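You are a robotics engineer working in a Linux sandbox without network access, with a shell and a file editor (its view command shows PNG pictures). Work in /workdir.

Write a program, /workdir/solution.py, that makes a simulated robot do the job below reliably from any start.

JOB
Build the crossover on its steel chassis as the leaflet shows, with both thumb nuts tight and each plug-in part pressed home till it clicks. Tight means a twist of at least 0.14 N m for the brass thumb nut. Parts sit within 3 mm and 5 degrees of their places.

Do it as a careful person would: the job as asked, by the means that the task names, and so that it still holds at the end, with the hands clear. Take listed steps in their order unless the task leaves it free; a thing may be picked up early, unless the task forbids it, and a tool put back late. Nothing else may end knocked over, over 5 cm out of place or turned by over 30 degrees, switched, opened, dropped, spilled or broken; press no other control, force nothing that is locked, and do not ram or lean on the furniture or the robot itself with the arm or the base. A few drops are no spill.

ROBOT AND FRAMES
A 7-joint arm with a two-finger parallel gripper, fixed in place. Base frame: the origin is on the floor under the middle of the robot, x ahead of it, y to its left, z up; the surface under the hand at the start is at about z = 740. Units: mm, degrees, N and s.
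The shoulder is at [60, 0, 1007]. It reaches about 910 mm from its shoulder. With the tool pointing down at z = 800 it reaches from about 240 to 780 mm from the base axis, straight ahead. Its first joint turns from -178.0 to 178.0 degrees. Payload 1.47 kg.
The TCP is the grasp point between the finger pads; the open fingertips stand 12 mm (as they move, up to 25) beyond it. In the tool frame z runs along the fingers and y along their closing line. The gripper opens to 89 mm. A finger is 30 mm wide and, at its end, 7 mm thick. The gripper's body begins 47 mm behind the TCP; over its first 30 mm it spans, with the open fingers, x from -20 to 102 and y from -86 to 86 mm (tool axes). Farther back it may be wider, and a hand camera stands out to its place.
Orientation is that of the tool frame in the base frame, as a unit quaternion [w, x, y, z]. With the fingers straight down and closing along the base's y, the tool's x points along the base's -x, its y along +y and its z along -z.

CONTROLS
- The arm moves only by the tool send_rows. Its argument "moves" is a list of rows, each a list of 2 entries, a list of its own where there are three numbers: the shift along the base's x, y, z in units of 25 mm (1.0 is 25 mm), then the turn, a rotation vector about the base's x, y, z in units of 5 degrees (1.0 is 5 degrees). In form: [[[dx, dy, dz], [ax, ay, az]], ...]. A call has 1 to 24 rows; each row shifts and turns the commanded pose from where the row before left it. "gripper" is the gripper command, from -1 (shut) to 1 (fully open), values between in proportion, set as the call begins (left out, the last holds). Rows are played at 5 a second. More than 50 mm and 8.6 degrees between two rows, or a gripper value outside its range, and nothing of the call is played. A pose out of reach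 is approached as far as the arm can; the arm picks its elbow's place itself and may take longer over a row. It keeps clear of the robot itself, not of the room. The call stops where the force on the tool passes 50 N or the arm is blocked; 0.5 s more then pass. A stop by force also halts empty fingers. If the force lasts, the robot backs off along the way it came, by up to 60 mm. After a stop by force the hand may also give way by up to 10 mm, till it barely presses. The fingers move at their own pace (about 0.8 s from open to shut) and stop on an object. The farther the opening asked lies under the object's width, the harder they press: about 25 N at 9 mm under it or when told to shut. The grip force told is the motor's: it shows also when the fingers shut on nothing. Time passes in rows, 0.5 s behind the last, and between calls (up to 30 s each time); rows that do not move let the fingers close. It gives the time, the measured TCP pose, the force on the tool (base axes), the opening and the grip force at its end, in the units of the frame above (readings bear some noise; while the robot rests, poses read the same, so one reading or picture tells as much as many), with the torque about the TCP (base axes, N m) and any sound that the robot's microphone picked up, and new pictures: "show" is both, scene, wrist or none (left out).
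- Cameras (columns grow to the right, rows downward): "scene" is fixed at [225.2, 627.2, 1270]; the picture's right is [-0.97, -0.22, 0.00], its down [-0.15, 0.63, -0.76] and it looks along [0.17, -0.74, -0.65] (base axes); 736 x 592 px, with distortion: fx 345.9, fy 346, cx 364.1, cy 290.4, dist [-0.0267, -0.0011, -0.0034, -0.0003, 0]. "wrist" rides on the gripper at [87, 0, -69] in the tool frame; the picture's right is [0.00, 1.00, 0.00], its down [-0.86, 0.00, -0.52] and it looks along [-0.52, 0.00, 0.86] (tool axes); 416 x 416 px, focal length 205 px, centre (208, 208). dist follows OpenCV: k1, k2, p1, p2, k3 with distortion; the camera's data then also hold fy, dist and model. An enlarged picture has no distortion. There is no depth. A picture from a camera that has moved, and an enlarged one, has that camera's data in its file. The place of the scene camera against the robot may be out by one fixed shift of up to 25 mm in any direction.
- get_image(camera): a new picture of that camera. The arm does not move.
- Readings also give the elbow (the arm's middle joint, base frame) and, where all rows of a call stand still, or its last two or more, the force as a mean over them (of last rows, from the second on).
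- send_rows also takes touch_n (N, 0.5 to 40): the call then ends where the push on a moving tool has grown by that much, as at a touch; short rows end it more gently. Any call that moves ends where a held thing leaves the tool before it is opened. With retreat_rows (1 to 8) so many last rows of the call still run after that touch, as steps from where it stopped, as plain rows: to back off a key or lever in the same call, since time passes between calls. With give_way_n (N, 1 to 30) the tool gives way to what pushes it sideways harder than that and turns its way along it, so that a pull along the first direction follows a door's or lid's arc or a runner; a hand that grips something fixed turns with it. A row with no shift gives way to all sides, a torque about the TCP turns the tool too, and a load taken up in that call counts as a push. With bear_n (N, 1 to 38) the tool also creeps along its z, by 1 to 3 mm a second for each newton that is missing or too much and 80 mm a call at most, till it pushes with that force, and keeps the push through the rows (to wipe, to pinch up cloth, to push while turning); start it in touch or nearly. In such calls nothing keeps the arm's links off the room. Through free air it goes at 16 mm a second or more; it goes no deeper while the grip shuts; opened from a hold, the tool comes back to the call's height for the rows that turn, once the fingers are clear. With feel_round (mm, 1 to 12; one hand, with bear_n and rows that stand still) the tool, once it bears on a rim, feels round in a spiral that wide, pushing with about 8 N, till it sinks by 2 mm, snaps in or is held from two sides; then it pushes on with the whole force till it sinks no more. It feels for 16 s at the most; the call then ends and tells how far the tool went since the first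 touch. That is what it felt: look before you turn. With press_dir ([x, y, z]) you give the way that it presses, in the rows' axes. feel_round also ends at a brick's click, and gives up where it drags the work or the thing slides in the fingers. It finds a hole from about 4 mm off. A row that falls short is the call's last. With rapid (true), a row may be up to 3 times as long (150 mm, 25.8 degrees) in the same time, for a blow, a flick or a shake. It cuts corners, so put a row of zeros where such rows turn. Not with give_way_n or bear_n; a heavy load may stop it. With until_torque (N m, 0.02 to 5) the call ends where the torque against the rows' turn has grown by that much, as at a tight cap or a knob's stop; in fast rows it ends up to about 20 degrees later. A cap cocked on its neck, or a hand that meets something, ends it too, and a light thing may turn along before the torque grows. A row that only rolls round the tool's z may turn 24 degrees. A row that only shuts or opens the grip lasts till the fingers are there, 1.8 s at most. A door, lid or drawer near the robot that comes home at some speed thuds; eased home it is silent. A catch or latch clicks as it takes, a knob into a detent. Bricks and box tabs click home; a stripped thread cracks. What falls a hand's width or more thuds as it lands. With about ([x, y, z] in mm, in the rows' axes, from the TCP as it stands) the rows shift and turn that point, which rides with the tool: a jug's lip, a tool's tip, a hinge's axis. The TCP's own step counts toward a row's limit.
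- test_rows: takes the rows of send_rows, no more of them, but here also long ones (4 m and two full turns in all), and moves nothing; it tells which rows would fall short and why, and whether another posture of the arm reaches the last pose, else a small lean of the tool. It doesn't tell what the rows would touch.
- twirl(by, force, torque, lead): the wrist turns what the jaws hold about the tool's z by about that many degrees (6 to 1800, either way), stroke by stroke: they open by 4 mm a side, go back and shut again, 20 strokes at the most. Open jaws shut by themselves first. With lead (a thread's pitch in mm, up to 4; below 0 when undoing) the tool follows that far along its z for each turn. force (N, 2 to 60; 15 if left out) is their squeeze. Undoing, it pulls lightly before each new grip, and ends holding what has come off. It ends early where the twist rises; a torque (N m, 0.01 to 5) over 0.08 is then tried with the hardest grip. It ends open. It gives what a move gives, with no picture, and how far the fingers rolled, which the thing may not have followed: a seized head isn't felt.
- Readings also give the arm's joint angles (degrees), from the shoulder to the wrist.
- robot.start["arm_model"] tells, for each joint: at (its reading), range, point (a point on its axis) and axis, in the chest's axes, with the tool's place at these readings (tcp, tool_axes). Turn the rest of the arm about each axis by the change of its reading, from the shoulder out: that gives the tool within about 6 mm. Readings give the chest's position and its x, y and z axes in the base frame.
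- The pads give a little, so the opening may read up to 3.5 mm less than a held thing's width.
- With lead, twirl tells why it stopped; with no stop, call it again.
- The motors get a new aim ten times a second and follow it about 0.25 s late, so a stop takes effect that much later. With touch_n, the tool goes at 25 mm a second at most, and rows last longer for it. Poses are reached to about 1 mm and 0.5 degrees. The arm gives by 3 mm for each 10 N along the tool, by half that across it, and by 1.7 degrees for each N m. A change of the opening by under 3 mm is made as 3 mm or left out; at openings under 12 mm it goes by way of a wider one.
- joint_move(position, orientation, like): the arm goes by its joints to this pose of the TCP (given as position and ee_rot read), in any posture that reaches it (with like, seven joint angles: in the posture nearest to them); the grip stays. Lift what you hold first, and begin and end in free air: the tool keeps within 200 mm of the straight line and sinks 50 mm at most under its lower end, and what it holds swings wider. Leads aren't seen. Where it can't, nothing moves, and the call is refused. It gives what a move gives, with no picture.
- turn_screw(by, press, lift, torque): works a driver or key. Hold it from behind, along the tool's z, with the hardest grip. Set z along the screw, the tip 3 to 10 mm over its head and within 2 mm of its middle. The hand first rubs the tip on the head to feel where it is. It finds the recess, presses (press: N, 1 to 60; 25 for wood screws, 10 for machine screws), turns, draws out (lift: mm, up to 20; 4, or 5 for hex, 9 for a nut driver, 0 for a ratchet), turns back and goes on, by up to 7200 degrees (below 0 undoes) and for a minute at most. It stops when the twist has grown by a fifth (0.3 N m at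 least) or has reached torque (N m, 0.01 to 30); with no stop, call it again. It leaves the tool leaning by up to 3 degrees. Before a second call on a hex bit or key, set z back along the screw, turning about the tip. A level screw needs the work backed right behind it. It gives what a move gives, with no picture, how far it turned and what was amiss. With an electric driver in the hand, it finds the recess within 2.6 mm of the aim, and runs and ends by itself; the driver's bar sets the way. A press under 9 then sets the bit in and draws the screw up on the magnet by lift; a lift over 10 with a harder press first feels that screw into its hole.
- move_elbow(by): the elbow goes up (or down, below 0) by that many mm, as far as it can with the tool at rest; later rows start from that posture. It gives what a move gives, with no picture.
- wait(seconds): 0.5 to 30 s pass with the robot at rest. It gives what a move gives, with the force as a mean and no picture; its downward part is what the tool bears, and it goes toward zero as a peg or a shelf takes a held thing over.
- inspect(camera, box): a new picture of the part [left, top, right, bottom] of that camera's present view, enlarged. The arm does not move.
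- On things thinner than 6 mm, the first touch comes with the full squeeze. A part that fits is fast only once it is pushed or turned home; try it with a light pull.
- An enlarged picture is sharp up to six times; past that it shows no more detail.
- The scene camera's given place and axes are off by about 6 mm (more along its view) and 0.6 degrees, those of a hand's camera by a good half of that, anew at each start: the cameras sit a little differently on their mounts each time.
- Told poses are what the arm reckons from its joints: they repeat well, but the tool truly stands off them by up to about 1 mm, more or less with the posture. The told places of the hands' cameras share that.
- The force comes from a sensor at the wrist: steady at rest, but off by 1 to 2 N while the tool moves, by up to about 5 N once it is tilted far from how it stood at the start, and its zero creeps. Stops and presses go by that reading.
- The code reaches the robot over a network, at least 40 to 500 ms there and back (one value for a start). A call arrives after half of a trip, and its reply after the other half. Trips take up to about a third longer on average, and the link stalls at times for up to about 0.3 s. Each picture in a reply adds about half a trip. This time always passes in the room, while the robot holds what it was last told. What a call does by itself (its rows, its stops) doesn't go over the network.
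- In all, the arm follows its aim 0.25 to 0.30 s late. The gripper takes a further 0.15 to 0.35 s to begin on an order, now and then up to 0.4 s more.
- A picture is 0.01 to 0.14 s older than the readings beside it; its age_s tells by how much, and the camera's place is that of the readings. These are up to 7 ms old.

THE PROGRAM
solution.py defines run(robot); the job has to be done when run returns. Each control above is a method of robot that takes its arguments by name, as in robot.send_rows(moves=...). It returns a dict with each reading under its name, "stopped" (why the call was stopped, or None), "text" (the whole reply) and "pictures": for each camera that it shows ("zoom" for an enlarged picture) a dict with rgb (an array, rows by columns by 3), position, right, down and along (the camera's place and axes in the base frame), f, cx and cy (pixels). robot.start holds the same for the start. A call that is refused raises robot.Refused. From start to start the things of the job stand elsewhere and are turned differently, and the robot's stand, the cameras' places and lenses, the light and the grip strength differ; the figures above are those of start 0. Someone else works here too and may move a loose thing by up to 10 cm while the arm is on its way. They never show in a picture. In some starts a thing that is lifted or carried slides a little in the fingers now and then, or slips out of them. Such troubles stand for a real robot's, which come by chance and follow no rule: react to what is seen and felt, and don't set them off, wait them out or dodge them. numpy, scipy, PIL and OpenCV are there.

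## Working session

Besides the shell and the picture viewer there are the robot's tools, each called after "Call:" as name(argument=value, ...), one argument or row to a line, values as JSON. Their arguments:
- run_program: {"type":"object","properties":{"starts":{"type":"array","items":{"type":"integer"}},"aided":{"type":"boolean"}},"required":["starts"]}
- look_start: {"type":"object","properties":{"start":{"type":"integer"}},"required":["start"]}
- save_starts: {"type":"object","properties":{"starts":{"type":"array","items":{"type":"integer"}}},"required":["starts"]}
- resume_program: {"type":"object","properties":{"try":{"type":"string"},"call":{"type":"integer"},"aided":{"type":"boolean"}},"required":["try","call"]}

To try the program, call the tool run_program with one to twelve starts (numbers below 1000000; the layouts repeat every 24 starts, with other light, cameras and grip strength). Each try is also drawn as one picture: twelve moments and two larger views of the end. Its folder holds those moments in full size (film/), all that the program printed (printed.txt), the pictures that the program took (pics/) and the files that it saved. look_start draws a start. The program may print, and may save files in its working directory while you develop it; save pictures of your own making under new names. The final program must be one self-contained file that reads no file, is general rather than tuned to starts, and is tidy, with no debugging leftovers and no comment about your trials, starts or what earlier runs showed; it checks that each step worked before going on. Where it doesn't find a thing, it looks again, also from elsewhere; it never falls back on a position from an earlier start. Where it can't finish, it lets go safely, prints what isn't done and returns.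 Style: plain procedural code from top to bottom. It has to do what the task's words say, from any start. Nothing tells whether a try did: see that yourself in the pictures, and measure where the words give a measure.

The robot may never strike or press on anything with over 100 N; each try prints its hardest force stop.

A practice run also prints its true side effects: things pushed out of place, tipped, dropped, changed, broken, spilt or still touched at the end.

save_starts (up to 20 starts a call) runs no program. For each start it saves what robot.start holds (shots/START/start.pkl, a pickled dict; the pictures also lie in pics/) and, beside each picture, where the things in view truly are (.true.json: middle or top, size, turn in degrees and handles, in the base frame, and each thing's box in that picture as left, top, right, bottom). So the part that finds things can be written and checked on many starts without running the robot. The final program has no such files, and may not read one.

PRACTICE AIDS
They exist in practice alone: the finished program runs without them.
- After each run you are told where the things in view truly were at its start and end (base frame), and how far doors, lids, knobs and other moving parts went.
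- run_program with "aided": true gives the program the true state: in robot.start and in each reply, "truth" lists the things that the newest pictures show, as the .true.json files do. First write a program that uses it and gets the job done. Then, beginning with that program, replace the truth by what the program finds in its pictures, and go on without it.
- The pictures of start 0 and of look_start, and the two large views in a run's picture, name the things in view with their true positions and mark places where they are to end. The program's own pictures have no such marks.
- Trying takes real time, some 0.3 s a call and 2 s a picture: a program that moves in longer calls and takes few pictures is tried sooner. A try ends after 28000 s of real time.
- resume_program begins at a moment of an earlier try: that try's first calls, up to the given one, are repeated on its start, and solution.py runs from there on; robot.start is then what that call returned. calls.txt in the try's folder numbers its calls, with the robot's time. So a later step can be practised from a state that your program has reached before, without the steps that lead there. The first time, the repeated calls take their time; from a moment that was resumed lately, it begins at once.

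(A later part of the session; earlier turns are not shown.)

```bash
cd /workdir && cat src/g_plan.py src/h_act.py src/i_job.py
```

```text
# ---------------------------------------------------------------- choosing grips and places

TILTS = (-33, -25, -17, -9, 0, 10, 20, 30, 45, 62)      # of the hand; above 0 the camera goes up
APPROACH = pose((0, 0, -45))


def closings(part):
    """The directions in which the fingers may close on a part, with its width and the points that the pads meet."""
    S, half, is_round = part.shape.solids[part.shape.grip]
    up = part.T[2, :3]
    ways = [turn(Z, heading(np.cross(Z, up)) + a) @ X for a in range(0, 360, 15)] if is_round else [X, -X, Y, -Y]
    for way in (w for w in ways + [Z, -Z] if abs(w @ up) < 0.45):
        span = (half - 0.5) * (1 - np.abs(way) if not is_round else (0.6, 0.6, 0) if way[2] else Z)
        points = np.array(list(itertools.product(*(np.linspace(-s, s, 9 if s else 1) for s in span))))
        yield way, extent(2 * half, is_round, way), points


def extent(size, is_round, way):
    return size[2 * (abs(way[2]) > 0.9)] if is_round else np.abs(way) @ size


def outcomes(part, R, lean):
    """How a part that is taken with the hand turned as R can be set down; at the tilt lean it would
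    stand as it does. Gives for each way the handlings still to come, the tilt, and how far the part has to topple."""
    shape, held = part.shape, R.T @ part.T[:3, :3]
    for face in wrap(lean + np.array([0, 90, -90] if part.kind != 'board' else [0])):
        up, tilt = turn(Y, -face) @ -Z @ held, np.clip(face, TILTS[0], TILTS[-1])
        tipping = np.degrees(np.arctan2(extent(shape.size, shape.is_round, np.cross(up, held[1])), extent(shape.size, shape.is_round, up)))
        if abs(face - tilt) < 0.6 * tipping:
            yield 2 - round(up[2]) + 0.3 * (tipping < 26), tilt, abs(face - tilt)


def ways_to_take(part, spare):
    """All the grips on a part, each with a cost by its bite and by the work that it leaves.
    A grip that takes the part straight to its seat keeps the fingertips spare mm above the part's underside."""
    shape, turned, plans = part.shape, part.T[:3, :3], []
    S = shape.solids[shape.grip][0]
    middle, floor = apply(part.T, S[:3, 3]), underside(placed(part.T, shape.solids))
    aside, deep = (a.ravel() for a in np.meshgrid(np.arange(-16, 17, 4), np.arange(-20, 21, 1.0)))
    for way, width, points in closings(part):
        y = turned @ way
        z = unit(y[2] * y - Z)
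        up = turned[:, 2] if not way[2] else -z if shape.is_round else max([*turned.T, *-turned.T], key=lambda axis: axis[2])
        square = np.degrees(np.arctan2(-up @ np.cross(y, z), -up @ z))
        level = angle(turned[:, 2], Z) < 7 and (shape.is_round or abs(way[1]) > 0.9)
        for tilt in [square] * bool(level) + list(TILTS):
            R = np.c_[np.cross(y, z), y, z] @ turn(Y, tilt)
            q = points @ turned.T @ R
            depths = np.minimum(deep[:, None] - q[:, 2], 15 - np.abs(aside[:, None] - q[:, 0]))
            bite, covered = depths.max(1), depths > 0.5
            lever = np.linalg.norm(covered @ q, axis=1) / np.maximum(covered.sum(1), 1)
            over = middle[2] + R[2, 0] * aside + R[2, 2] * deep - 15 * abs(R[2, 0]) - (width / 2 + 12) * abs(R[2, 1]) - floor
            cost = 10 / np.clip(bite, 1, 9) + 2 * (1 - covered.mean(1)) + 0.08 * lever + 0.025 * abs(tilt)
            for steps, lean, topple in [(0, 0, 0)] if tilt is square else outcomes(part, R, tilt - square):
                down = tool_pose((0, 0, 0), 0, lean)[:3, :3]
                under = underside(placed(pose(R=down @ R.T @ turned) @ inverse(S), shape.solids))
                left = down[2, 0] * aside + down[2, 2] * deep - 15 * abs(down[2, 0]) - under
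                total = cost + 12 * steps + 0.12 * topple + np.abs(aside) * (0.03 if steps else 0.5) + np.maximum(2.5 - left, 0)
                good = (bite >= 2.5) & (over > 1.2) & (left > (1.2 if steps else spare)) & (deep - q[:, 2].min() < 33)
                for i in np.flatnonzero(good & ((aside == 0) | (steps > 0) | (part.kind != 'nut'))):
                    T = pose(middle + R @ (aside[i], 0, deep[i] - fingertip(width)), R)
                    plans.append(SimpleNamespace(cost=total[i], T=T, width=width, direct=not steps, lean=lean))
    return sorted(plans, key=lambda plan: plan.cost)


def nearby(point, reach, *left_out):
    return [solid for solid in solids_but(*left_out) if distance([solid], point[None])[0] < reach]


def reachable(T):
    return all(posture(at) is not None for at in (T, raised(T)))


def choose_grip(part, seat):
    """The best way to take a part: straight to its seat if that can be done, else to a better place."""
    solids, best, usable = nearby(part.T[:3, 3], 170), None, {}
    for plan in ways_to_take(part, seat.spare if seat else 99):
        if best and plan.cost > best.cost:
            break
        key = (plan.direct, *plan.T[:3, :3].round(2).ravel())
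        if key not in usable:
            usable[key] = reachable(plan.T) and (not plan.direct or at_seat(part, inverse(plan.T) @ part.T, plan.width, seat) is not None)
        for gap in (10, 6) if usable[key] else ():
            opening = plan.width + gap
            room = clearance(plan.T @ pose(Z * (fingertip(plan.width) - fingertip(opening))), opening, solids)
            if room > 0.8 and clearance(plan.T @ APPROACH, opening, solids) > 2:
                failed = sum(np.allclose(plan.T, T, atol=12) and angle(plan.T[:3, 0], T[:3, 0]) < 25 for T in world.failed_grips)
                cost = plan.cost + 2 * max(2.5 - room, 0) + (gap < 10) + intrusion(plan.T, opening) + 5 * failed
                cost += 0.01 * abs(roll_and_lean(plan.T)[0])
                if not best or cost < best.cost:
                    best = SimpleNamespace(**{**vars(plan), 'cost': cost, 'opening': opening})
                if room > 2.5:
                    break
    if not best:
        raise Setback(f'the {part.kind} cannot be gripped where it lies')
    return best


def at_seat(part, hold, width, seat):
    """How to turn a part on its seat so that the hand has room there, or None."""
    spins = (0,) if part.kind == 'board' else range(0, 360, 15 if part.shape.is_round else 180)
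    solids, choices = nearby(apply(seat.plate.T, seat.place), 170, part), []
    for spin in spins:
        T = seat.plate.T @ pose(seat.place, turn(Z, spin)) @ inverse(hold)
        room = clearance(T, width + 8, solids)
        if room > 0.5:
            outside = np.linalg.norm((T @ CAMERA - seat.plate.T)[:2, 3]) * (part.kind != 'nut')
            choices.append((2 * max(4 - room, 0) + 0.02 * abs(roll_and_lean(T)[0]) + 0.02 * outside, spin, T))
    return next((spin for _, spin, T in sorted(choices, key=lambda choice: choice[0]) if reachable(T)), None)


def free_place(lean):
    """A pose of the hand, tilted by lean, that sets the held part down on bare bench with room all round."""
    part, choices = arm.held, []
    taken = (world.clutter > 0) | footprints([t for t in world.things if t is not part or t.kind == 'board'], 0)
    room = (cv2.distanceTransform(np.uint8(~taken), cv2.DIST_L2, 3) - cv2.distanceTransform(np.uint8(taken), cv2.DIST_L2, 3)) * CELL
    places = cell_points(world.table)[::7, ::7][room[::7, ::7] > 20]
    places = places[(radius(places) > 310) & (radius(places) < 640)]
    bearings, edges = np.array([bearing(place) for place in places]), part.shape.edges[:, 0]
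    for yaw in range(0, 360, 15):
        T = tool_pose((0, 0, 0), yaw, lean)
        T = shifted(T, -(T @ arm.hold)[:3, 3] * (1, 1, 0) - Z * underside(placed(T @ arm.hold, part.shape.solids)))
        rim = cv2.convexHull(np.float32(apply(T @ arm.hold, edges)[:, :2]))[:, 0]
        rim = np.concatenate([np.linspace(a, b, 2 + int(np.linalg.norm(b - a) / 15)) for a, b in zip(rim, np.roll(rim, 1, 0))])
        rim = rim[::max(1, len(rim) // 40)]
        free = np.min([on_map(room, places[:, :2] + offset) for offset in rim], 0)
        top = (T @ arm.hold)[:3, 2]
        cost = (200 / np.maximum(free + 10, 1) - 0.5 * np.minimum(free, 0) + 0.01 * np.abs(radius(places) - 480)
                + 0.003 * np.linalg.norm(places - arm.T[:3, 3], axis=1) + 0.005 * np.abs(wrap(yaw - bearings))
                + 0.05 * np.maximum(np.abs(wrap(heading(top) - bearings)) - 70, 0) * (abs(top[2]) < 0.5))
        choices += [(cost[i], shifted(T, places[i])) for i in np.argsort(cost)[:150]]
    best = (np.inf, None)
    for cost, T in sorted(choices, key=lambda choice: choice[0]):
        if cost > best[0]:
            break
        cost += 0.2 * intrusion(T, arm.width)
        if cost < best[0] and reachable(T) and clearance(T, arm.width + 14, nearby(T[:3, 3], 320, part)) > 0.3:
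            best = (cost, T)
    if best[1] is None:
        raise Setback(f'there is no room to set the {part.kind} down')
    return best[1]

# ---------------------------------------------------------------- handling

def still(rows):
    return [[[0, 0, 0], [0, 0, 0]]] * rows


def settle(goal):
    """Goes to a nearby pose as exactly as the motors allow."""
    move(goal, goal, pace=12)
    for _ in range(3):
        if np.linalg.norm((arm.T - goal)[:2, 3]) > 0.35:
            move(goal)


def squared(part, hold):
    """A part's pose in the hand once the pads have centred it and laid its sides against them."""
    S = part.shape.solids[part.shape.grip][0]
    middle = apply(hold, S[:3, 3]) * (1, 0, 1)
    return pose(middle, swing(hold[:3, :3] @ squarest(part.shape, hold[1, :3]), Y) @ hold[:3, :3]) @ inverse(S)


def pick(part, plan):
    travel(plan.T @ APPROACH, plan.opening)
    view = snap_at(part.T[:3, 3], 20 + 0.45 * part.shape.size.max())
    T, support = fit(part.shape, part.T, [view], (3, 2, 1.5, 1, 0.7, 0.7), (3, 3, 0.05, 0.05, 0.05, 3), solids_but(part))
    note('hover', part.kind, support, (T - part.T)[:3, 3], shown=[(view, part.shape, T)])
    world.failed_grips.append(plan.T)
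    if support < 0.25:
        raise Setback(f'the {part.kind} is no longer there')
    goal, part.T = T @ inverse(part.T) @ plan.T, T
    stopped = follow([goal @ pose(-40 * Z), goal], pace=4, touch_n=4)
    if np.linalg.norm((arm.T - goal)[:3, 3]) > 2.5:
        move(arm.aim @ APPROACH)
        raise Setback(f'the fingers met something at the {part.kind}: {stopped}')
    at = arm.T
    grip(0)
    if not -4 < arm.width - plan.width < 2:
        grip(plan.opening + 4)
        raise Setback(f'the fingers did not close on the {part.kind} as they should')
    arm.held, arm.hold, arm.gripped = part, squared(part, inverse(at) @ part.T), arm.width
    world.failed_grips.pop()
    move(shifted(arm.aim, 15 * Z), pace=8)


def let_go(gap):
    part = arm.held
    part.T = arm.T @ arm.hold
    arm.held = None
    grip(min(arm.gripped + gap, OPEN))
    move(shifted(arm.aim, 24 * Z), pace=12)
    return part


def put_down(lean):
    """Sets the held part on the bare bench, where it settles on the face that is nearest to down."""
    goal = free_place(lean)
    travel(shifted(goal, 14 * Z))
    follow([shifted(goal, 0.3 * Z)], pace=2.5, touch_n=3)
    part = let_go(14)
    face = squarest(part.shape, part.T[2, :3])
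    part.T = part.T @ pose(R=swing(face, part.T[2, :3]))
    part.T = shifted(part.T, Z * (world.table - underside(placed(part.T, part.shape.solids))))
    part.sure = face[2] > 0.9 and part.kind in SOCKETS


def measure_hold(view):
    """Finds how the held part sits between the pads now; it may have slid."""
    part, own = arm.held, SimpleNamespace(**{**vars(view), 'T': CAMERA @ arm.mount})
    guesses = [shifted(arm.hold, shift) for shift in [(0, 0, 0), (0, 0, 3), (0, 0, 6), (0, 0, -3), (3, 0, 0), (-3, 0, 0)]]
    fits = [fit(part.shape, guess, [own], (2, 1.5, 1, 0.7, 0.5, 0.5), (2, 0.2, 1, 0.1, 2, 0.1), finger_solids(arm.width)) for guess in guesses]
    hold, support = max(fits, key=lambda f: f[1] - 0.02 * np.linalg.norm((f[0] - arm.hold)[:3, 3]))
    note('hold', part.kind, support, (hold - arm.hold)[:3, 3], np.degrees(rotvec(hold[:3, :3] @ arm.hold[:3, :3].T)), shown=[(own, part.shape, hold)])
    if support > 0.3:
        arm.hold = hold


def line_up(seat):
    """Brings the held part just over its seat by what the camera shows of both. Gives the hand's pose when it is home."""
    part, plate = arm.held, seat.plate
    spin = at_seat(part, arm.hold, arm.width, seat)
    if spin is None:
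        raise Setback(f'there is no room at the seat of the {part.kind}')
    home = pose(seat.place, turn(Z, spin))
    travel(shifted(plate.T @ home @ inverse(arm.hold), Z * (seat.entry + 14)))
    views = [snap((48, 0, 368, 320)), snap_at((arm.T @ arm.hold)[:3, 3] - 12 * Z, 42)]
    measure_hold(views[part.kind != 'board'])
    part.T = arm.T @ arm.hold
    if part.kind != 'board':
        T, support = fit(plate.shape, plate.T, views, (4, 3, 2, 1.4, 1, 0.7, 0.7), (3, 3, 1, 0.1, 0.1, 1), solids_but(plate))
        note('plate', plate.kind, support, apply(T, seat.place) - apply(plate.T, seat.place), T[2, 3], shown=[(v, plate.shape, T) for v in views])
        if support < 0.2:
            raise Setback(f'the {plate.kind} is not where it was')
        place_plate(plate, T)
    goal = plate.T @ home @ inverse(arm.hold)
    settle(shifted(goal, Z * (seat.entry + 3)))
    return goal


def height_over(goal):
    return (arm.T - goal)[2, 3]


def ease_off(rest):
    """Takes the push off the held part, so that the hand does not spring down when it opens."""
    arm.aim = arm.T
    move(shifted(arm.T, Z * 0.3 * max(arm.force[2] - rest, 0)))


def slip_on(seat):
    """Lowers a spacer, a coil or the board over its pin or studs."""
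    goal = line_up(seat)
    rest = arm.force[2]
    for attempt in range(3):
        follow([shifted(arm.aim, -Z * (height_over(goal) + 1))], pace=2.5, touch_n=3)
        note('down', height_over(goal), (arm.T - goal)[:2, 3], arm.force)
        if height_over(goal) < 3:
            ease_off(rest)
            return let_go(8)
        control('send_rows', moves=still(2), bear_n=8, feel_round=3)
        note('felt', height_over(goal), (arm.T - goal)[:2, 3], arm.force)
        ease_off(rest)
    raise Setback(f'the {arm.held.kind} does not go on')


def plug_in(seat):
    goal = line_up(seat)
    rest = arm.force[2]
    follow([goal], pace=1.5, touch_n=3)
    note('down', height_over(goal), (arm.T - goal)[:2, 3], arm.force)
    for options in (dict(bear_n=10), dict(bear_n=28, feel_round=3), dict(bear_n=36)):
        control('send_rows', moves=still(6), **options)
        note('press', options, height_over(goal), (arm.T - goal)[:2, 3], arm.force)
        if 'click' in arm.text:
            break
    ease_off(rest)
    return let_go(8)


def screw_on(seat):
    goal = line_up(seat)
    follow([goal], pace=1.5, touch_n=3)
    note('down', height_over(goal), (arm.T - goal)[:2, 3], arm.force)
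    part = arm.held
    for _ in range(5):
        control('twirl', by=1080, lead=1.0, torque=0.2)
        note('twirl', height_over(goal), (arm.T - goal)[:2, 3], arm.force)
        if 'twist' in arm.text and height_over(goal) < 2:
            break
    part.T, arm.held = goal @ arm.hold, None
    move(shifted(arm.aim, 30 * Z), pace=12)
    return part


def shortfall(T):
    """How far the chassis at T stands too far off for the hand to work on it from straight above."""
    return max(radius(apply(T, [(x, y, 0) for x, y in PINS])).max() - 700, 0)


def drag_chassis():
    """Draws the chassis nearer by a stud's collar; the other stud follows a little."""
    chassis, choices = world.chassis, []
    studs = apply(chassis.T, [(x, y, 0) for x, y, _ in STUDS.values()])
    rim, others = frame_edge(0, 0, -4, 250, 160, gap=5)[:, 0], solids_but(chassis)
    for (near, far), by, length in itertools.product((studs, studs[::-1]), range(-60, 61, 15), (25, 45)):
        pull = turn(Z, bearing(chassis.T[:3, 3]) + by) @ -X * length
        trailing = unit(far + 0.2 * pull - near - pull)
        T = pose(near + pull, swing(far - near, trailing)) @ pose(-near) @ chassis.T
        crowding = max(12 - distance(others, apply(T, rim)).min(), 0)
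        grips = (tool_pose(near + Z * (fingertip(18) + 4), heading(-pull), tilt) for tilt in (0, 10, 20, 30))
        at = next((G for G in grips if reachable(G)), None)
        if at is not None:
            choices.append((shortfall(T) + 0.3 * radius(T[:3, 3]) + 1.5 * crowding, at, pull, T))
    _, at, pull, T = min(choices, key=lambda choice: choice[0])
    travel(shifted(at, 40 * Z), 34)
    move(at, pace=5, touch_n=5)
    grip(0)
    move(shifted(arm.aim, pull), pace=6)
    grip(34)
    place_plate(chassis, T)
    sight(chassis, 14)
    note('drag', pull, (chassis.T - T)[:3, 3], heading(chassis.T[:3, 0]) - heading(T[:3, 0]), chassis.score)

# ---------------------------------------------------------------- the job

def seats():
    """The steps of the leaflet. A seat has its place on a plate, the height at which its part first
    meets it, and the height that the fingertips must leave free at the part's foot."""
    def seat(kind, plate, place, entry, spare, fix):
        return SimpleNamespace(kind=kind, plate=plate, place=np.array(place, float), entry=entry, spare=spare, fix=fix, part=None)

    deck, steps = SPACER + BOARD, []
    steps += [seat('spacer', world.chassis, (x, y, SPACER / 2), PIN, 2, slip_on) for x, y in PINS]
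    steps.append(seat('board', world.chassis, (0, 0, deck), STUDS['large coil'][2] - SPACER, 8, slip_on))
    for kind, (x, y, top) in STUDS.items():
        steps.append(seat(kind, world.chassis, (x, y, deck + MODELS[kind].size[2] / 2), top - deck, 6, slip_on))
    for kind, (x, y, top) in STUDS.items():
        foot = deck + MODELS[kind].size[2]
        steps.append(seat('nut', world.chassis, (x, y, foot + MODELS['nut'].size[2] / 2), top - foot, 3.5, screw_on))
    steps += [seat(kind, world.board, (x, y, MODELS[kind].size[2] / 2), SOCKET, SOCKET + 3.5, plug_in) for kind, (x, y) in SOCKETS.items()]
    return steps


def loose(kind):
    return [t for t in world.things if t.kind == kind and not t.fitted]


def park_board():
    """Lays the board aside, to get at what lies under it."""
    sight(world.board, 5)
    was = world.board.T[:3, 3]
    plan = choose_grip(world.board, None)
    pick(world.board, plan)
    put_down(plan.lean)
    look_round(was, 170)


def mount(seat):
    """Fetches a part, sets it upright on the bench if it has to be, and fixes it on its seat."""
    if not loose(seat.kind):
        find_parts(missing(), toned(tour(STATIONS)), footprints([world.board], -4))
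    if not loose(seat.kind):
        raise Setback(f'no {seat.kind} is to be seen')
    part = max(loose(seat.kind), key=lambda t: t.score)
    for _ in range(5):
        if part is world.board:
            sight(world.chassis)
            sight(part, 6)
        else:
            examine(part)
        plan = choose_grip(part, seat)
        note('plan', part.kind, part.score, part.T[:3, 3], part.T[:3, 2], plan.cost, plan.direct, plan.lean, roll_and_lean(plan.T)[0], angle(plan.T[:3, 2], -Z))
        pick(part, plan)
        if plan.direct:
            seat.part = seat.fix(seat)
            part.fitted = True
            return
        put_down(plan.lean)
    raise Setback(f'the {part.kind} cannot be set upright')


def recover():
    """Frees the hand after a setback."""
    part = arm.held
    if part and arm.width < arm.gripped - 3:
        arm.held = None
        forget(part)
        look_round(arm.T[:3, 3], 250)
    elif part:
        put_down(0)


def run(robot):
    wake(robot)
    world.failed_grips = []
    swing_to(station(*STATIONS[2]))
    note('calib', calibrate_camera(), arm.mount[:3, 3])
    survey()
    note('found', [(t.kind, t.score) for t in world.things], missing())
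    sight(world.chassis, 5)
    note('chassis', world.chassis.score, world.chassis.T[:3, 3])
    for _ in range(10):
        if shortfall(world.chassis.T):
            drag_chassis()
    if 'spacer' in missing():
        park_board()
    for seat in seats():
        for attempt in range(3):
            try:
                mount(seat)
                break
            except Setback as setback:
                note('SETBACK', setback)
                recover()
    move(raised(shifted(arm.aim, 100 * Z)), width=OPEN)
```

```bash
cd /workdir && cat dev/lib.py dev/log.py dev/ed.py dev/sheet.py dev/b1.py dev/b2.py dev/p1.py
```

```text
import glob,pickle,sys,time
exec(''.join(open(f).read() for f in sorted(glob.glob('/workdir/src/[a-z]*.py'))))
np.set_printoptions(suppress=True,linewidth=200,precision=2)
def note(*a,**k): pass
def save(f,im): cv2.imwrite(f,np.ascontiguousarray(np.uint8(np.clip(im,0,255))[...,::-1]))
def draw(view,items,k=1.5,others=()):
    im=cv2.resize(np.uint8(view.rgb),None,fx=k,fy=k,interpolation=cv2.INTER_CUBIC)
    for shape,T in items:
        for p in outline(shape,T,view,others)[1]: cv2.circle(im,tuple(int(round(x)) for x in ((p+0.5)*k-0.5)*16),14,(255,0,255),-1,cv2.LINE_AA,4)
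    return im
def sheet(ims,cols,size=None):
    ims=[cv2.resize(np.uint8(i),(size,size),interpolation=cv2.INTER_AREA) if size else i for i in ims]
    while len(ims)%cols: ims.append(ims[0]*0)
    save('/tmp/m.png',np.vstack([np.hstack(ims[i:i+cols]) for i in range(0,len(ims),cols)]))
class Run:
    def __init__(s,name):
        s.L=pickle.load(open(f'/workdir/runs/{name}/log.pkl','rb')); s.E={e['n']:e for e in s.L['views']}; s.start=int(name.split('start')[1].split('_')[0])
        s.notes=[l.split() for l in open(f'/workdir/runs/{name}/trace.txt') if l.startswith('*')]
    def view(s,n):
        e=s.E[n]; v=as_view({**e['pic'],'rgb':cv2.imdecode(e['pic']['rgb'],1)},s.L['offset'],s.L['mount'])
        v.tool,v.width=v.told@inverse(CAMERA),e['width']; mask_hand(v); world.wood=s.L['wood']; set_tones(v); return v
    def state(s,n):
        wake(SimpleNamespace(start=pickle.load(open(f'/workdir/shots/{s.start%20}/start.pkl','rb')))); e=s.E[n]
        world.things=[thing(k,T) for k,T,f in e['things']]
        for t,x in zip(world.things,e['things']): t.fitted=x[2]
        world.board,world.chassis=world.things[:2]; world.clutter=np.float32(s.L['clutter']); world.failed_grips=[]; world.wood=s.L['wood']
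        arm.T=arm.aim=e['T']; arm.mount=s.L['mount']; arm.width=e['width']
    def thing(s,n,kind): return [T for k,T,f in s.E[n]['things'] if k==kind]
def bundle(build,p,cases,reaches=(1.5,1,1,.7,.7,.5,.5),prior=1.0):
    """cases: [T,views,slack,others]; refines the dict p."""
    keys=list(p); p0=np.array([p[k] for k in keys],float); x=p0.copy(); gone=[np.zeros(6) for _ in cases]
    for reach in reaches:
        shape=build(**dict(zip(keys,x))); pert=[build(**dict(zip(keys,x+1e-4*np.eye(len(x))[j]))) for j in range(len(x))]
        m=len(x); H=np.zeros((m+6*len(cases),)*2); g=np.zeros(len(H)); sup=[]
        for i,(T,views,slack,others) in enumerate(cases):
            a=m+6*i; st=0.5/np.r_[slack[:3],np.radians(slack[3:])]**2; H[a:a+6,a:a+6]+=np.diag(st); g[a:a+6]-=st*gone[i]
            for v in views:
                P,W,s,w=edge_equations(shape,T,v,reach,others)
                if not len(P): continue
                J=np.zeros((len(P),len(H))); J[:,a:a+6]=np.c_[W,np.cross(P-T[:3,3],W)]
                for j,sh in enumerate(pert):
                    Q=outline(sh,T,v,others)[0]
                    if len(Q)==len(P): J[:,j]=((Q-P)*W).sum(1)/1e-4
                H+=(J.T*w)@J; g+=J.T@(w*s); sup.append(w.mean())
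        H[:m,:m]+=np.eye(m)*0.5/prior**2; g[:m]-=0.5/prior**2*(x-p0)
        d=np.linalg.solve(H,g); x+=d[:m]
        for i,c in enumerate(cases): c[0]=nudged(c[0],d[m+6*i:m+6*i+6]); gone[i]+=d[m+6*i:m+6*i+6]
    sd=np.sqrt(np.diag(np.linalg.inv(H))[:m])*0.25
    print(' '.join(f'{k}={a:.2f}({b:.2f})' for k,a,b in zip(keys,x,sd)),'support %.2f'%np.mean(sup)); return dict(zip(keys,x))

# ---- dev logging
import pickle, time, traceback
TRACE=open('trace.txt','w'); NOW=[0.0,0,0]; VIEWS=[]
def fmt(a):
    if isinstance(a,np.ndarray): return '['+' '.join(fmt(x) for x in a)+']'
    if isinstance(a,(float,np.floating)): return ('%.2f' if abs(a)<3 else '%.1f')%a
    if isinstance(a,(list,tuple)): return '('+' '.join(fmt(x) for x in a)+')'
    return str(a)
def note(*a,shown=()):
    names=[]
    for view,shape,T in shown:
        im=cv2.resize(np.uint8(view.rgb),None,fx=1.5,fy=1.5,interpolation=cv2.INTER_CUBIC)
        for p in outline(shape,T,view)[1]: cv2.circle(im,tuple(int(round(x)) for x in ((p+0.5)*1.5-0.5)*16),14,(255,0,255),-1,cv2.LINE_AA,4)
        NOW[2]+=1; names.append(NOW[2]); cv2.imwrite(f'n{NOW[2]}.jpg',im[...,::-1],[1,80])
    TRACE.write(f'* {NOW[1]} '+' '.join(fmt(x) for x in a)+(f' pic{names}' if names else '')+'\n'); TRACE.flush()
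STD=('time','position','ee_rot','contact_force','wrist_torque','grip_width','grasp_force','joint angles','elbow','chest')
class Spy:
    def __init__(s,r): s.r=r; s.start=r.start; s.Refused=r.Refused; s.truth={}
    def __getattr__(s,name):
        def call(**k):
            r=getattr(s.r,name)(**k); NOW[1]+=1
            if name=='inspect':
                VIEWS.append(dict(n=NOW[1],pic={**r['pictures']['zoom'],'rgb':cv2.imencode('.jpg',r['pictures']['zoom']['rgb'],[1,95])[1]},T=arm.T,width=arm.width,held=arm.held and arm.held.kind,hold=arm.hold,truth=r.get('truth'),things=[(t.kind,t.T,t.fitted) for t in world.things]))
                return r
            extra=[l for l in r['text'].split('\n') if not l.startswith(STD)]
            o={a:(len(b) if a=='moves' else round(b,2) if isinstance(b,float) else b) for a,b in k.items() if a not in('position','orientation','like')}
            TRACE.write(f"{NOW[1]} {r['time']} {name} {o} p{r['position']} f{r['contact_force']} m{r['wrist_torque']} w{r['grip_width']} {extra or ''}\n"); TRACE.flush()
            return r
        return call
_run=run
def run(robot):
    try: _run(Spy(robot))
    except Exception: note('CRASH',traceback.format_exc()); print(traceback.format_exc()[-400:])
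    note('cpu',time.process_time())
    pickle.dump(dict(views=VIEWS,mount=arm.mount,offset=arm.offset,wood=getattr(world,'wood',None),clutter=np.float16(world.clutter)),open('log.pkl','wb'))
import re
class F:
    def __init__(s,p): s.p='/workdir/src/'+p; s.t=open(s.p).read()
    def __enter__(s): return s
    def __exit__(s,*a):
        if a[0] is None: open(s.p,'w').write(s.t.rstrip()+'\n')
    def fn(s,name,new):
        m=re.search(r'^def '+name+r'\(.*?(?=^[^\s]|\Z)',s.t,re.S|re.M)
        m=re.search(r'^def '+name+r'\(.*?\n(?=\n*(?:^[^\s]|\Z))',s.t,re.S|re.M); assert m,name
        s.t=s.t[:m.start()]+(new.strip('\n')+'\n' if new.strip() else '')+(s.t[m.end():] if new.strip() else s.t[m.end():].lstrip('\n'))
    def rep(s,a,b):
        assert s.t.count(a)==1,(s.t.count(a),a); s.t=s.t.replace(a,b)
import sys,cv2,numpy as np
d=sys.argv[1]; cols=int(sys.argv[2]); size=int(sys.argv[3]); ims=[]
for n in sys.argv[4:]:
    dd=d
    if ':' in n: dd,n=n.split(':'); dd=d.split('_')[0]+'_start'+dd
    im=cv2.resize(cv2.imread(f'/workdir/runs/{dd}/n{n}.jpg'),(size,size),interpolation=cv2.INTER_AREA); cv2.putText(im,n,(4,20),0,0.7,(0,255,255),2); ims.append(im)
while len(ims)%cols: ims.append(ims[0]*0)
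cv2.imwrite('/tmp/m.png',np.vstack([np.hstack(ims[i:i+cols]) for i in range(0,len(ims),cols)]))
exec(open('/workdir/dev/lib.py').read())
def chassis(L,W,ez,cb,cbz,ct,ctz,tip,h1,h2,pd,px,py,ptip,ph,x1,y1,x2,y2):
    edges=[frame_edge(0,0,ez,L,W,gap=4.01,inset=3)]; solids=[block((0,0,-5),(250,160,10))]; tubes=[]
    for x,y,h in ((x1,y1,h1),(x2,y2,h2)):
        edges+=[ring_edge(x,y,cbz,cb,-1,gap=1.2),ring_edge(x,y,ctz,ct,gap=1.2),ring_edge(x,y,h,tip,wall=0)]
        solids+=[block((x,y,5.4),(17,17,10.8),True),block((x,y,h/2-1),(5.5,5.5,h-2),True)]; tubes+=[(x,y,0,10.8,cb),(x,y,12,44 if x<0 else 39,6)]
    for sx,sy in np.sign(PINS):
        x,y=sx*px,sy*py; edges+=[ring_edge(x,y,0,pd,-1),ring_edge(x,y,ph,ptip,wall=0)]; solids.append(block((x,y,10),(4.6,4.6,20),True)); tubes.append((x,y,0,19,pd))
    return model(edges,solids,tubes)
cases=[]; groups=[]
for name in ('011_start13','011_start5','011_start2','011_start7'):
    r=Run(name); ns=sorted(r.E)
    for w in r.notes:
        n=int(w[1])
        if w[2]=='chassis' or (w[2]=='plate' and w[3]=='chassis' and r.E[n]['held']=='spacer'):
            vs=[r.view(k) for k in ns[ns.index(n)-1:ns.index(n)+1]]; T=r.thing(n,'chassis')[0].copy(); T[2,3]=751
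            T,s=fit(MODELS['chassis'],T,vs,(4,3,2,1.5,1,1),(5,5,.01,.01,.01,3)); cases.append([T,vs,(5,5,.01,.01,.01,3),()]); print(name,n,T[:3,3],'%.2f %.2f'%(heading(T[:3,0]),s))
p=dict(L=250.01,W=160.01,ez=-.4,cb=18,cbz=1.2,ct=17.5,ctz=11,tip=4,h1=48,h2=43,pd=5,px=105,py=60,ptip=2.2,ph=22,x1=-70,y1=25,x2=75,y2=-22)
p=bundle(chassis,p,cases)
for c in cases: c[2]=(5,5,3,.01,.01,3)
p2=bundle(chassis,p,cases,prior=0.001); print([round(float(c[0][2,3]),1) for c in cases])
sheet([draw(v,[(chassis(**p),c[0])]) for c in (cases[0],cases[2],cases[7]) for v in c[1]],3)
exec(open('/workdir/dev/lib.py').read())
def fingers(py,pz,px,mx,mz,my,mx2=15):
    lines=[((-11,py,pz),(11,py,pz)),((-px,py,7),(-px,py,-22)),((mx,47.5,mz),(mx,50.5,mz)),((mx,my,9),(mx,my,-4))]
    return model([line_edge(*np.multiply(line,(1,side,1)),X,X,0.701) for line in lines for side in (-1,1)],[])
cases=[]; R={}
for s in (2,5,7,13):
    r=R[s]=Run(f'011_start{s}'); vs=[r.view(n) for n in sorted(r.E)[:6]]
    for v in vs: v.T=CAMERA; v.masked*=0
    sh=fingers(44.45,11,15,15,11,52)
    T,sup=max((fit(sh,pose(g),vs[:2],(3,2,1.5,1,.7,.5),(5,5,5,.03,.03,.03)) for g in itertools.product((-4,0,4),(-3,0,3),(-4,0,4))),key=lambda f:f[1]); print(s,T[:3,3],sup)
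    cases.append([T,vs,(5,5,5,.03,.03,.03),()])
p=bundle(lambda **k:fingers(py=44.45,px=15,pz=11,**k),dict(mx=15,mz=11,my=52),cases,(1,.7,.5,.5,.4,.4))
sh=fingers(py=44.45,px=15,pz=11,**p)
ims=[]
for s,c in zip(R,cases):
    m=inverse(c[0]@CAMERA)@CAMERA; print(s,m[:3,3],R[s].L['mount'][:3,3])
    # the mount that the chassis views call for
    r=R[s]; ns=sorted(r.E); use=[]
    for w in r.notes:
        n=int(w[1])
        if w[2]=='chassis' or (w[2]=='plate' and w[3]=='chassis' and r.E[n]['held']=='spacer'): use+=ns[ns.index(n)-1:ns.index(n)+1]
    if len(use)>4:
        exec(open('/workdir/dev/b1.py').read().split('cases=[]')[0].split('\n',1)[1])
        ch=chassis(248,158,0,17.9,1.4,18,11,3.9,48,43,5,105,60,1.9,22,-70,25,75,-22); vs=[r.view(n) for n in use]; T=r.thing(use[-1],'chassis')[0].copy(); T[2,3]=751; T[:3,:3]=turn(Z,heading(T[:3,0])); mm=m.copy()
        for reach in (3,2,1.5,1,1,.7,.7,.7):
            H=np.diag(np.r_[0,0,1e9,1e12,1e12,0,[0.01]*3,[1e3]*3]); g=np.zeros(12); sup=[]
            for v in vs:
                v.T=v.told@mm; P,W,sf,w=edge_equations(ch,T,v,reach,())
                J=np.c_[W,np.cross(P-T[:3,3],W),-W@v.told[:3,:3],-np.cross(P-v.T[:3,3],W)@v.told[:3,:3]]; H+=(J.T*w)@J; g+=J.T@(w*sf); sup.append(w.mean())
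            d=np.linalg.solve(H,g); T=nudged(T,d[:6]); mm=nudged(mm,d[6:])
        print('   chassis says',mm[:3,3],np.degrees(rotvec(mm[:3,:3])),'TCP seen at',apply(CAMERA@mm@inverse(m)@inverse(CAMERA),[0,0,0]),np.mean(sup))
v=cases[1][1][0]; v.rgb=255*(v.rgb/255)**0.5; w=cases[1][1][1]; w.rgb=255*(w.rgb/255)**0.5
sheet([draw(x,[(sh,cases[1][0])],3)[250:1200,250:1000] for x in (v,w)],2)
# offline planner test on the dataset
import os; os.chdir('/tmp')
exec(open('/workdir/solution.py').read())
import sys; np.set_printoptions(suppress=True,linewidth=200)
R=pickle.load(open('/workdir/dev/close.pkl','rb'))
def load(d): return pickle.load(open(d+'/log.pkl','rb'))
M=pickle.load(open('/workdir/dev/mounts.pkl','rb'))
def setup(s):
    wake(SimpleNamespace(start=pickle.load(open(f'/workdir/shots/{s}/start.pkl','rb')))); world.failed_grips=[]
    V=[as_view(e['pic'],np.zeros(3),M[s]) for e in load(f'/workdir/runs/010_start{s}') if e.get('tag')=='survey']
    world.wood=wood_colour(V); toned(V)
    world.things=[thing(t.kind,t.T) for t in pickle.load(open(f'/tmp/plates{s}.pkl','rb'))]; world.board,world.chassis=world.things[:2]
    map_clutter([from_above(v,750) for v in V])
    for r in R:
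        if r[0]==s and r[4]>0.15:
            t=thing(r[1],r[3]); t.T=rested(t)
            if t.T[2,2]<-0.5 and t.kind!='nut': t.T=t.T@pose(R=turn(X,180))
            world.things.append(t)
def job(s):
    setup(s); out=[]; arm.aim=arm.T=tool_pose((500,0,900),0)
    fake=thing('board',pose((560,100,763))); fc=thing('chassis',pose((560,100,748)))
    for part in [t for t in world.things if t.kind in NEEDED or t.kind=='board']:
        seat=[x for x in seats() if x.kind==part.kind][0]; seat.plate=thing('x' and 'board',pose((420,100,900 if 0 else 800))); t0=time.process_time()
        try:
            plan=choose_grip(part,seat); line=f'{part.kind[:7]} up{part.T[2,2]:.1f} r{radius(part.T[:3,3]):.0f}: c{plan.cost:.0f} t{angle(plan.T[:3,2],-Z):.0f}'+('D' if plan.direct else f' l{plan.lean:.0f}')
            if not plan.direct:
                arm.held,arm.hold,arm.width=part,inverse(plan.T)@part.T,plan.width
                T=free_place(plan.lean); line+=f' @{T[0,3]:.0f},{T[1,3]:.0f},{roll_and_lean(T)[0]:.0f}'
        except Setback as e: line=f'{part.kind} {e}'
        arm.held=None; out.append(line+f' {time.process_time()-t0:.1f}s')
    return f'{s}: '+' | '.join(out)
if __name__=='__main__':
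    from multiprocessing import Pool
    print('\n'.join(Pool(2).map(job,[int(a) for a in sys.argv[1:]])))
```

View /workdir/start0/pics/000_scene.png

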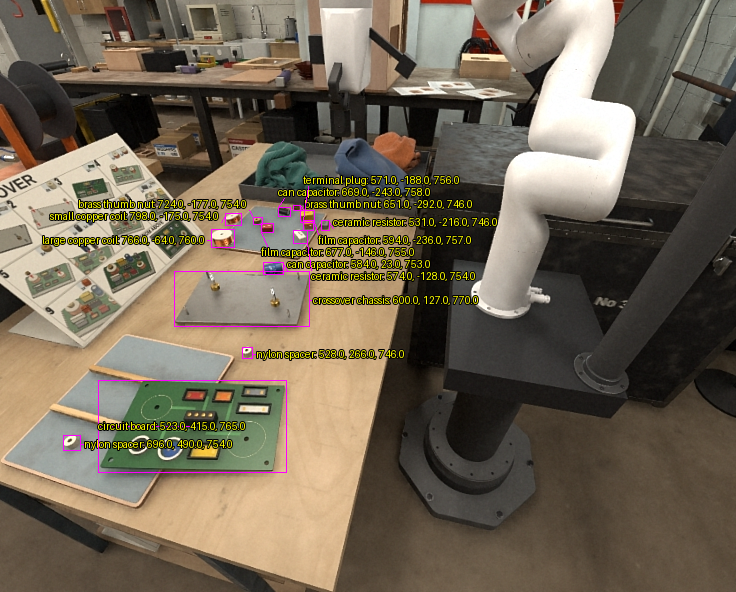

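```bash
cd /workdir && grep -n "^\*" runs/011_start5/trace.txt | cut -c1-220 | sed -n 1,60p; ls runs/011_start5 | head -20
```

```text
5:* 10 calib 0.71 [2.71 1.19 -5.0]
17:* 32 found ((board 0.29) (chassis 0.26) (parts mat 0.47) (board rest 0.28) (large coil 0.70) (nut 0.66) (spacer 0.64) (grey resistor 0.56) (spacer 0.53) (yellow capacitor 0.52) (blue can 0.49) (black can 0.48) (spacer
20:* 36 chassis 0.44 [571.3 132.2 751.1]
23:* 40 plan spacer 0.60 [595.8 297.8 754.0] [0.00 0.00 1.00] 2.01 True 0 0.46 0.00
25:* 42 hover spacer 0.86 [0.07 0.18 0.00] pic[1]
31:* 49 hold spacer 0.60 [-0.00 -0.00 -0.22] [0.00 -0.23 0.00] pic[2]
32:* 49 plate chassis 0.67 [0.67 -0.55 -0.86] 750.2 pic[3, 4]
38:* 54 down 0.76 [-0.04 -0.08] [-0.70 -0.30 2.40]
44:* 61 plan spacer 0.65 [547.2 453.8 754.0] [-0.00 -0.00 1.00] 2.01 True 0 0.46 0.00
46:* 63 hover spacer 0.81 [-0.61 0.10 0.00] pic[5]
51:* 69 hold spacer 0.68 [0.13 0.02 -0.15] [0.00 -0.32 0.00] pic[6]
52:* 69 plate chassis 0.61 [-0.71 0.88 -0.71] 749.5 pic[7, 8]
55:* 71 down 1.70 [-0.19 0.08] [0.00 0.10 0.80]
61:* 78 plan spacer 0.72 [580.0 529.0 754.0] [0.00 0.00 1.00] 15.2 False 10.0 -12.1 10.0
63:* 80 hover spacer 0.08 [-0.32 0.55 -0.00] pic[9]
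64:* 80 SETBACK the spacer is no longer there
67:* 84 SETBACK the spacer is not where it was
70:* 88 plan spacer 0.62 [561.0 366.1 754.0] [0.00 0.00 1.00] 2.08 True 0 6.7 0.00
72:* 90 hover spacer 0.85 [-0.45 -0.09 0.00] pic[10]
77:* 96 hold spacer 0.73 [1.00 -0.01 -0.53] [0.00 -0.26 0.00] pic[11]
78:* 96 plate chassis 0.57 [0.25 0.94 0.86] 750.3 pic[12, 13]
82:* 99 down 1.21 [0.39 -0.52] [0.20 0.20 0.30]
100:* 129 plan spacer 0.63 [575.2 451.6 754.0] [0.00 0.00 1.00] 2.06 True 0 5.7 0.00
102:* 131 hover spacer 0.85 [-0.10 0.29 0.00] pic[14]
107:* 137 hold spacer 0.75 [0.23 -0.00 -0.17] [0.00 -0.30 0.00] pic[15]
108:* 137 plate chassis 0.52 [0.64 -1.09 -0.05] 750.2 pic[16, 17]
111:* 139 down 21.5 [0.90 0.78] [0.10 -0.20 -0.10]
113:* 140 felt 0.97 [-1.20 -0.12] [-0.20 0.10 0.80]
116:* 142 down 0.97 [-1.20 -0.12] [-0.10 0.00 0.50]
124:* 153 plan board 0.63 [734.6 417.7 764.5] [0.01 0.01 1.00] 16.1 False 30.6 -30.9 30.0
126:* 155 hover board 0.65 [0.30 0.43 0.02] pic[18]
130:* 158 SETBACK the fingers did not close on the board as they should
135:* 166 plan board 0.64 [734.7 417.9 764.5] [0.01 0.00 1.00] 16.9 False 30.5 -30.5 30.0
138:* 169 hover board 0.71 [0.12 0.26 0.01] pic[19]
142:* 172 SETBACK the fingers did not close on the board as they should
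147:* 180 plan board 0.55 [734.9 417.0 764.8] [0.01 0.00 1.00] 17.0 False -25.5 148.9 25.0
150:* 182 SETBACK the arm did not get there
153:* 186 plan large coil 0.69 [761.0 -50.1 760.0] [0.00 0.00 1.00] 2.26 True 0 13.2 0.00
155:* 188 hover large coil 0.72 [0.22 0.42 0.01] pic[20]
160:* 194 hold large coil 0.73 [0.16 0.01 -0.29] [0.00 -0.53 0.00] pic[21]
161:* 194 plate chassis 0.37 [-1.70 0.07 -0.72] 750.2 pic[22, 23]
164:* 196 down 33.8 [0.48 0.04] [-0.10 -0.20 -1.90]
166:* 197 felt -1.62 [1.28 0.84] [-0.80 -0.60 0.50]
169:* 199 down -1.22 [1.28 0.84] [-0.20 -0.20 -1.70]
175:* 206 plan small coil 0.60 [796.0 -168.9 754.8] [0.29 -0.01 0.96] 14.8 False 36.1 -2.35 20.4
177:* 208 hover small coil 0.90 [-0.43 0.09 0.00] pic[24]
188:* 220 plan small coil 0.61 [417.9 311.1 749.5] [0.00 0.00 1.00] 2.05 True 0 0.57 0.00
191:* 223 hover small coil 0.72 [0.06 0.06 0.00] pic[25]
196:* 229 hold small coil 0.52 [-0.09 -0.01 0.21] [0.00 -0.99 0.00] pic[26]
197:* 229 plate chassis 0.69 [0.45 0.22 -0.91] 749.2 pic[27, 28]
200:* 231 down -1.40 [0.79 -0.14] [0.10 -0.30 0.80]
206:* 238 plan nut 0.48 [724.2 -275.9 754.5] [-0.00 -0.00 1.00] 14.2 False 10.0 -11.2 10.0
208:* 240 hover nut 0.68 [-0.32 0.11 0.00] pic[29]
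218:* 251 plan nut 0.50 [446.4 -234.2 746.5] [0.00 0.00 1.00] 1.46 True 0 1.94 0.00
220:* 253 hover nut 0.68 [-0.04 0.26 0.00] pic[30]
225:* 259 hold nut 0.58 [-0.21 0.00 -0.13] [0.00 -0.10 0.00] pic[31]
226:* 259 plate chassis 0.56 [-0.52 0.82 0.77] 750.1 pic[32, 33]
231:* 263 down 8.7 [0.77 -0.59] [0.30 -0.10 0.70]
233:* 264 twirl 5.4 [0.67 -0.39] [-0.10 0.30 0.10]
235:* 265 twirl 3.3 [1.37 -0.59] [0.00 0.00 0.10]
calls.txt
film
film.png
log.pkl
n1.jpg
n10.jpg
n100.jpg
n101.jpg
n102.jpg
n103.jpg
n104.jpg
n105.jpg
n106.jpg
n107.jpg
n108.jpg
n109.jpg
n11.jpg
n110.jpg
n111.jpg
n112.jpg
```

```bash
cd /workdir && sed -n 120,151p runs/011_start5/trace.txt | cut -c1-300; grep -n "board" runs/011_start13/trace.txt | head; python3 dev/sheet.py 011_start5 2 600 18 19
```

```text
146 252.4 send_rows {'moves': 4, 'gripper': 1.0} p[658.0, 181.4, 870.7] f[0.1, -0.1, -0.2] m[0.01, 0.01, 0.0] w88.8 ["joints allow a turn about the tool's z of: [350.0, -30.0]"]
148 254.7 send_rows {'moves': 4, 'gripper': 1.0} p[609.1, 87.5, 870.8] f[-0.1, -0.1, 0.1] m[0.0, -0.01, 0.0] w88.8 ["joints allow a turn about the tool's z of: [360.0, -50.0]"]
150 258.5 send_rows {'moves': 11, 'gripper': 1.0} p[691.0, 310.7, 864.4] f[-0.5, 0.1, 0.1] m[-0.02, -0.08, -0.02] w88.8 ["joints allow a turn about the tool's z of: [260.0, -120.0]"]
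152 261.2 send_rows {'moves': 6, 'gripper': 1.0} p[695.0, 419.5, 864.6] f[-0.3, 0.1, -0.2] m[-0.01, -0.06, -0.01] w88.8 ["joints allow a turn about the tool's z of: [210.0, -160.0]"]
* 153 plan board 0.63 [734.6 417.7 764.5] [0.01 0.01 1.00] 16.1 False 30.6 -30.9 30.0
154 264.9 send_rows {'moves': 9, 'gripper': -0.46} p[704.8, 417.3, 835.8] f[0.2, -1.4, 0.3] m[0.15, 0.02, 0.08] w23.9 ["joints allow a turn about the tool's z of: [160.0, -240.0]"]
* 155 hover board 0.65 [0.30 0.43 0.02] pic[18]
156 268.8 send_rows {'moves': 12, 'touch_n': 4} p[726.9, 418.1, 795.7] f[0.0, -0.9, 0.3] m[0.12, 0.01, 0.06] w23.9 ["joints allow a turn about the tool's z of: [150.0, -240.0]"]
157 270.3 send_rows {'moves': 1, 'gripper': -1.0} p[726.8, 418.0, 796.1] f[0.9, -0.7, 0.2] m[0.23, -0.14, 0.07] w16.0 ['mean force: [-0.06, -0.92, 0.35]', "joints allow a turn about the tool's z of: [150.0, -240.0]"]
158 271.7 send_rows {'moves': 1, 'gripper': -0.37} p[726.8, 418.1, 796.1] f[0.1, -1.0, 0.2] m[0.14, 0.0, 0.07] w27.6 ['mean force: [0.02, -1.02, 0.06]', "joints allow a turn about the tool's z of: [150.0, -240.0]"]
* 158 SETBACK the fingers did not close on the board as they should
159 274.5 send_rows {'moves': 9, 'gripper': 1.0} p[531.2, 193.8, 871.1] f[0.1, -0.3, 0.0] m[0.04, 0.0, -0.01] w88.8 ["joints allow a turn about the tool's z of: [180.0, -210.0]"]
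161 276.5 send_rows {'moves': 3, 'gripper': 1.0} p[496.1, 116.5, 870.1] f[-0.1, 0.2, -0.3] m[-0.04, -0.02, 0.0] w88.8 ["joints allow a turn about the tool's z of: [130.0, -210.0]"]
163 279.8 send_rows {'moves': 8, 'gripper': 1.0} p[648.2, 345.7, 884.9] f[-0.1, -0.1, 0.2] m[0.01, -0.02, 0.0] w88.8 ["joints allow a turn about the tool's z of: [170.0, -210.0]"]
165 282.7 send_rows {'moves': 7, 'gripper': 1.0} p[637.7, 374.2, 884.9] f[0.1, 0.0, 0.1] m[-0.01, 0.02, 0.0] w88.8 ["joints allow a turn about the tool's z of: [210.0, -160.0]"]
* 166 plan board 0.64 [734.7 417.9 764.5] [0.01 0.00 1.00] 16.9 False 30.5 -30.5 30.0
167 287.5 send_rows {'moves': 10, 'gripper': -0.46} p[717.7, 417.7, 835.2] f[0.5, -0.7, 0.1] m[0.08, 0.06, 0.04] w23.9 ["joints allow a turn about the tool's z of: [160.0, -240.0]"]
168 288.8 move_elbow {'by': 100} p[717.6, 417.4, 835.3] f[0.2, -0.8, 0.0] m[0.09, 0.02, 0.05] w23.9 ['out of reach, approached as far as the arm can: row 1']
* 169 hover board 0.71 [0.12 0.26 0.01] pic[19]
170 292.7 send_rows {'moves': 12, 'touch_n': 4} p[741.3, 417.0, 796.6] f[0.1, -0.9, 0.1] m[0.1, 0.01, 0.05] w23.9 ["joints allow a turn about the tool's z of: [150.0, -230.0]"]
171 294.2 send_rows {'moves': 1, 'gripper': -1.0} p[741.0, 417.2, 796.4] f[1.3, 0.1, 0.0] m[0.15, 0.08, 0.0] w16.0 ['mean force: [0.09, -0.48, 0.18]', "joints allow a turn about the tool's z of: [150.0, -230.0]"]
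172 295.6 send_rows {'moves': 1, 'gripper': -0.37} p[741.0, 417.2, 796.3] f[0.1, -0.7, -0.1] m[0.09, -0.01, 0.04] w27.6 ['mean force: [0.1, -0.66, 0.04]', "joints allow a turn about the tool's z of: [150.0, -230.0]"]
* 172 SETBACK the fingers did not close on the board as they should
173 298.4 send_rows {'moves': 9, 'gripper': 1.0} p[529.8, 194.2, 872.4] f[0.1, -0.2, 0.0] m[0.03, 0.02, 0.0] w88.3 ["joints allow a turn about the tool's z of: [150.0, -210.0]"]
175 300.4 send_rows {'moves': 3, 'gripper': 1.0} p[494.7, 116.2, 871.7] f[-0.1, -0.1, 0.2] m[-0.01, -0.01, 0.0] w88.3 ["joints allow a turn about the tool's z of: [130.0, -210.0]"]
177 303.8 send_rows {'moves': 8, 'gripper': 1.0} p[649.4, 346.1, 885.1] f[0.2, -0.2, 0.3] m[0.02, 0.02, 0.0] w88.3 ["joints allow a turn about the tool's z of: [170.0, -210.0]"]
179 306.7 send_rows {'moves': 7, 'gripper': 1.0} p[637.0, 374.6, 884.9] f[-0.4, 0.0, 0.1] m[-0.01, -0.04, -0.01] w88.3 ["joints allow a turn about the tool's z of: [210.0, -160.0]"]
* 180 plan board 0.55 [734.9 417.0 764.8] [0.01 0.00 1.00] 17.0 False -25.5 148.9 25.0
181 310.6 send_rows {'moves': 18, 'gripper': -0.46} p[648.5, 380.1, 876.6] f[-0.1, -0.1, 0.2] m[0.01, -0.03, 0.0] w23.7 ['out of reach, approached as far as the arm can: row 3 (row 3: the arm is stretched; short by 3.0 mm and 3.0 degrees)', "joints allow a turn about the tool's z of: [220.0, -130.0]
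182 311.6 send_rows {'moves': 14} p[648.0, 380.2, 876.9] f[-0.1, -0.3, 0.2] m[0.05, -0.01, 0.0] w23.7 ['out of reach, approached as far as the arm can: row 1 (row 1: the arm is stretched; short by 6.0 mm and 7.0 degrees)', "joints allow a turn about the tool's z of: [220.0, -130.0]"]
* 182 SETBACK the arm did not get there
183 314.9 send_rows {'moves': 11, 'gripper': 1.0} p[698.3, -46.4, 839.3] f[0.1, 0.0, 0.2] m[-0.02, 0.01, 0.0] w88.3 ["joints allow a turn about the tool's z of: [250.0, -140.0]"]
17:* 32 found ((board 0.27) (chassis 0.36) (parts mat 0.48) (board rest 0.23) (nut 0.68) (small coil 0.68) (large coil 0.66) (spacer 0.65) (nut 0.64) (spacer 0.61) (white resistor 0.60) (spacer 0.59) (red capacitor 0.59) (spacer 0.58) (yellow capacitor 0.56) (terminal plug 0.55) (grey resistor 0.53) (blue can 0.53) (black can 0.44)) {}
137:* 166 plan board 0.49 [668.1 444.6 764.1] [0.01 0.01 1.00] 15.2 False 20.5 43.7 20.0
139:* 168 hover board 0.51 [0.46 -0.42 0.03] pic[18]
153:* 185 plan board 0.66 [433.1 382.7 744.7] [0.00 -0.00 1.00] 3.1 True 0 44.0 0.27
155:* 187 hover board 0.65 [-1.29 0.27 0.01] pic[19]
161:* 194 hold board 0.59 [0.46 -0.18 0.48] [0.08 0.24 0.03] pic[20]
317:* 341 plate board 0.71 [1.50 0.07 1.00] 768.1 pic[42, 43]
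363:* 385 plate board 0.72 [0.17 0.09 0.00] 768.1 pic[47, 48]
```

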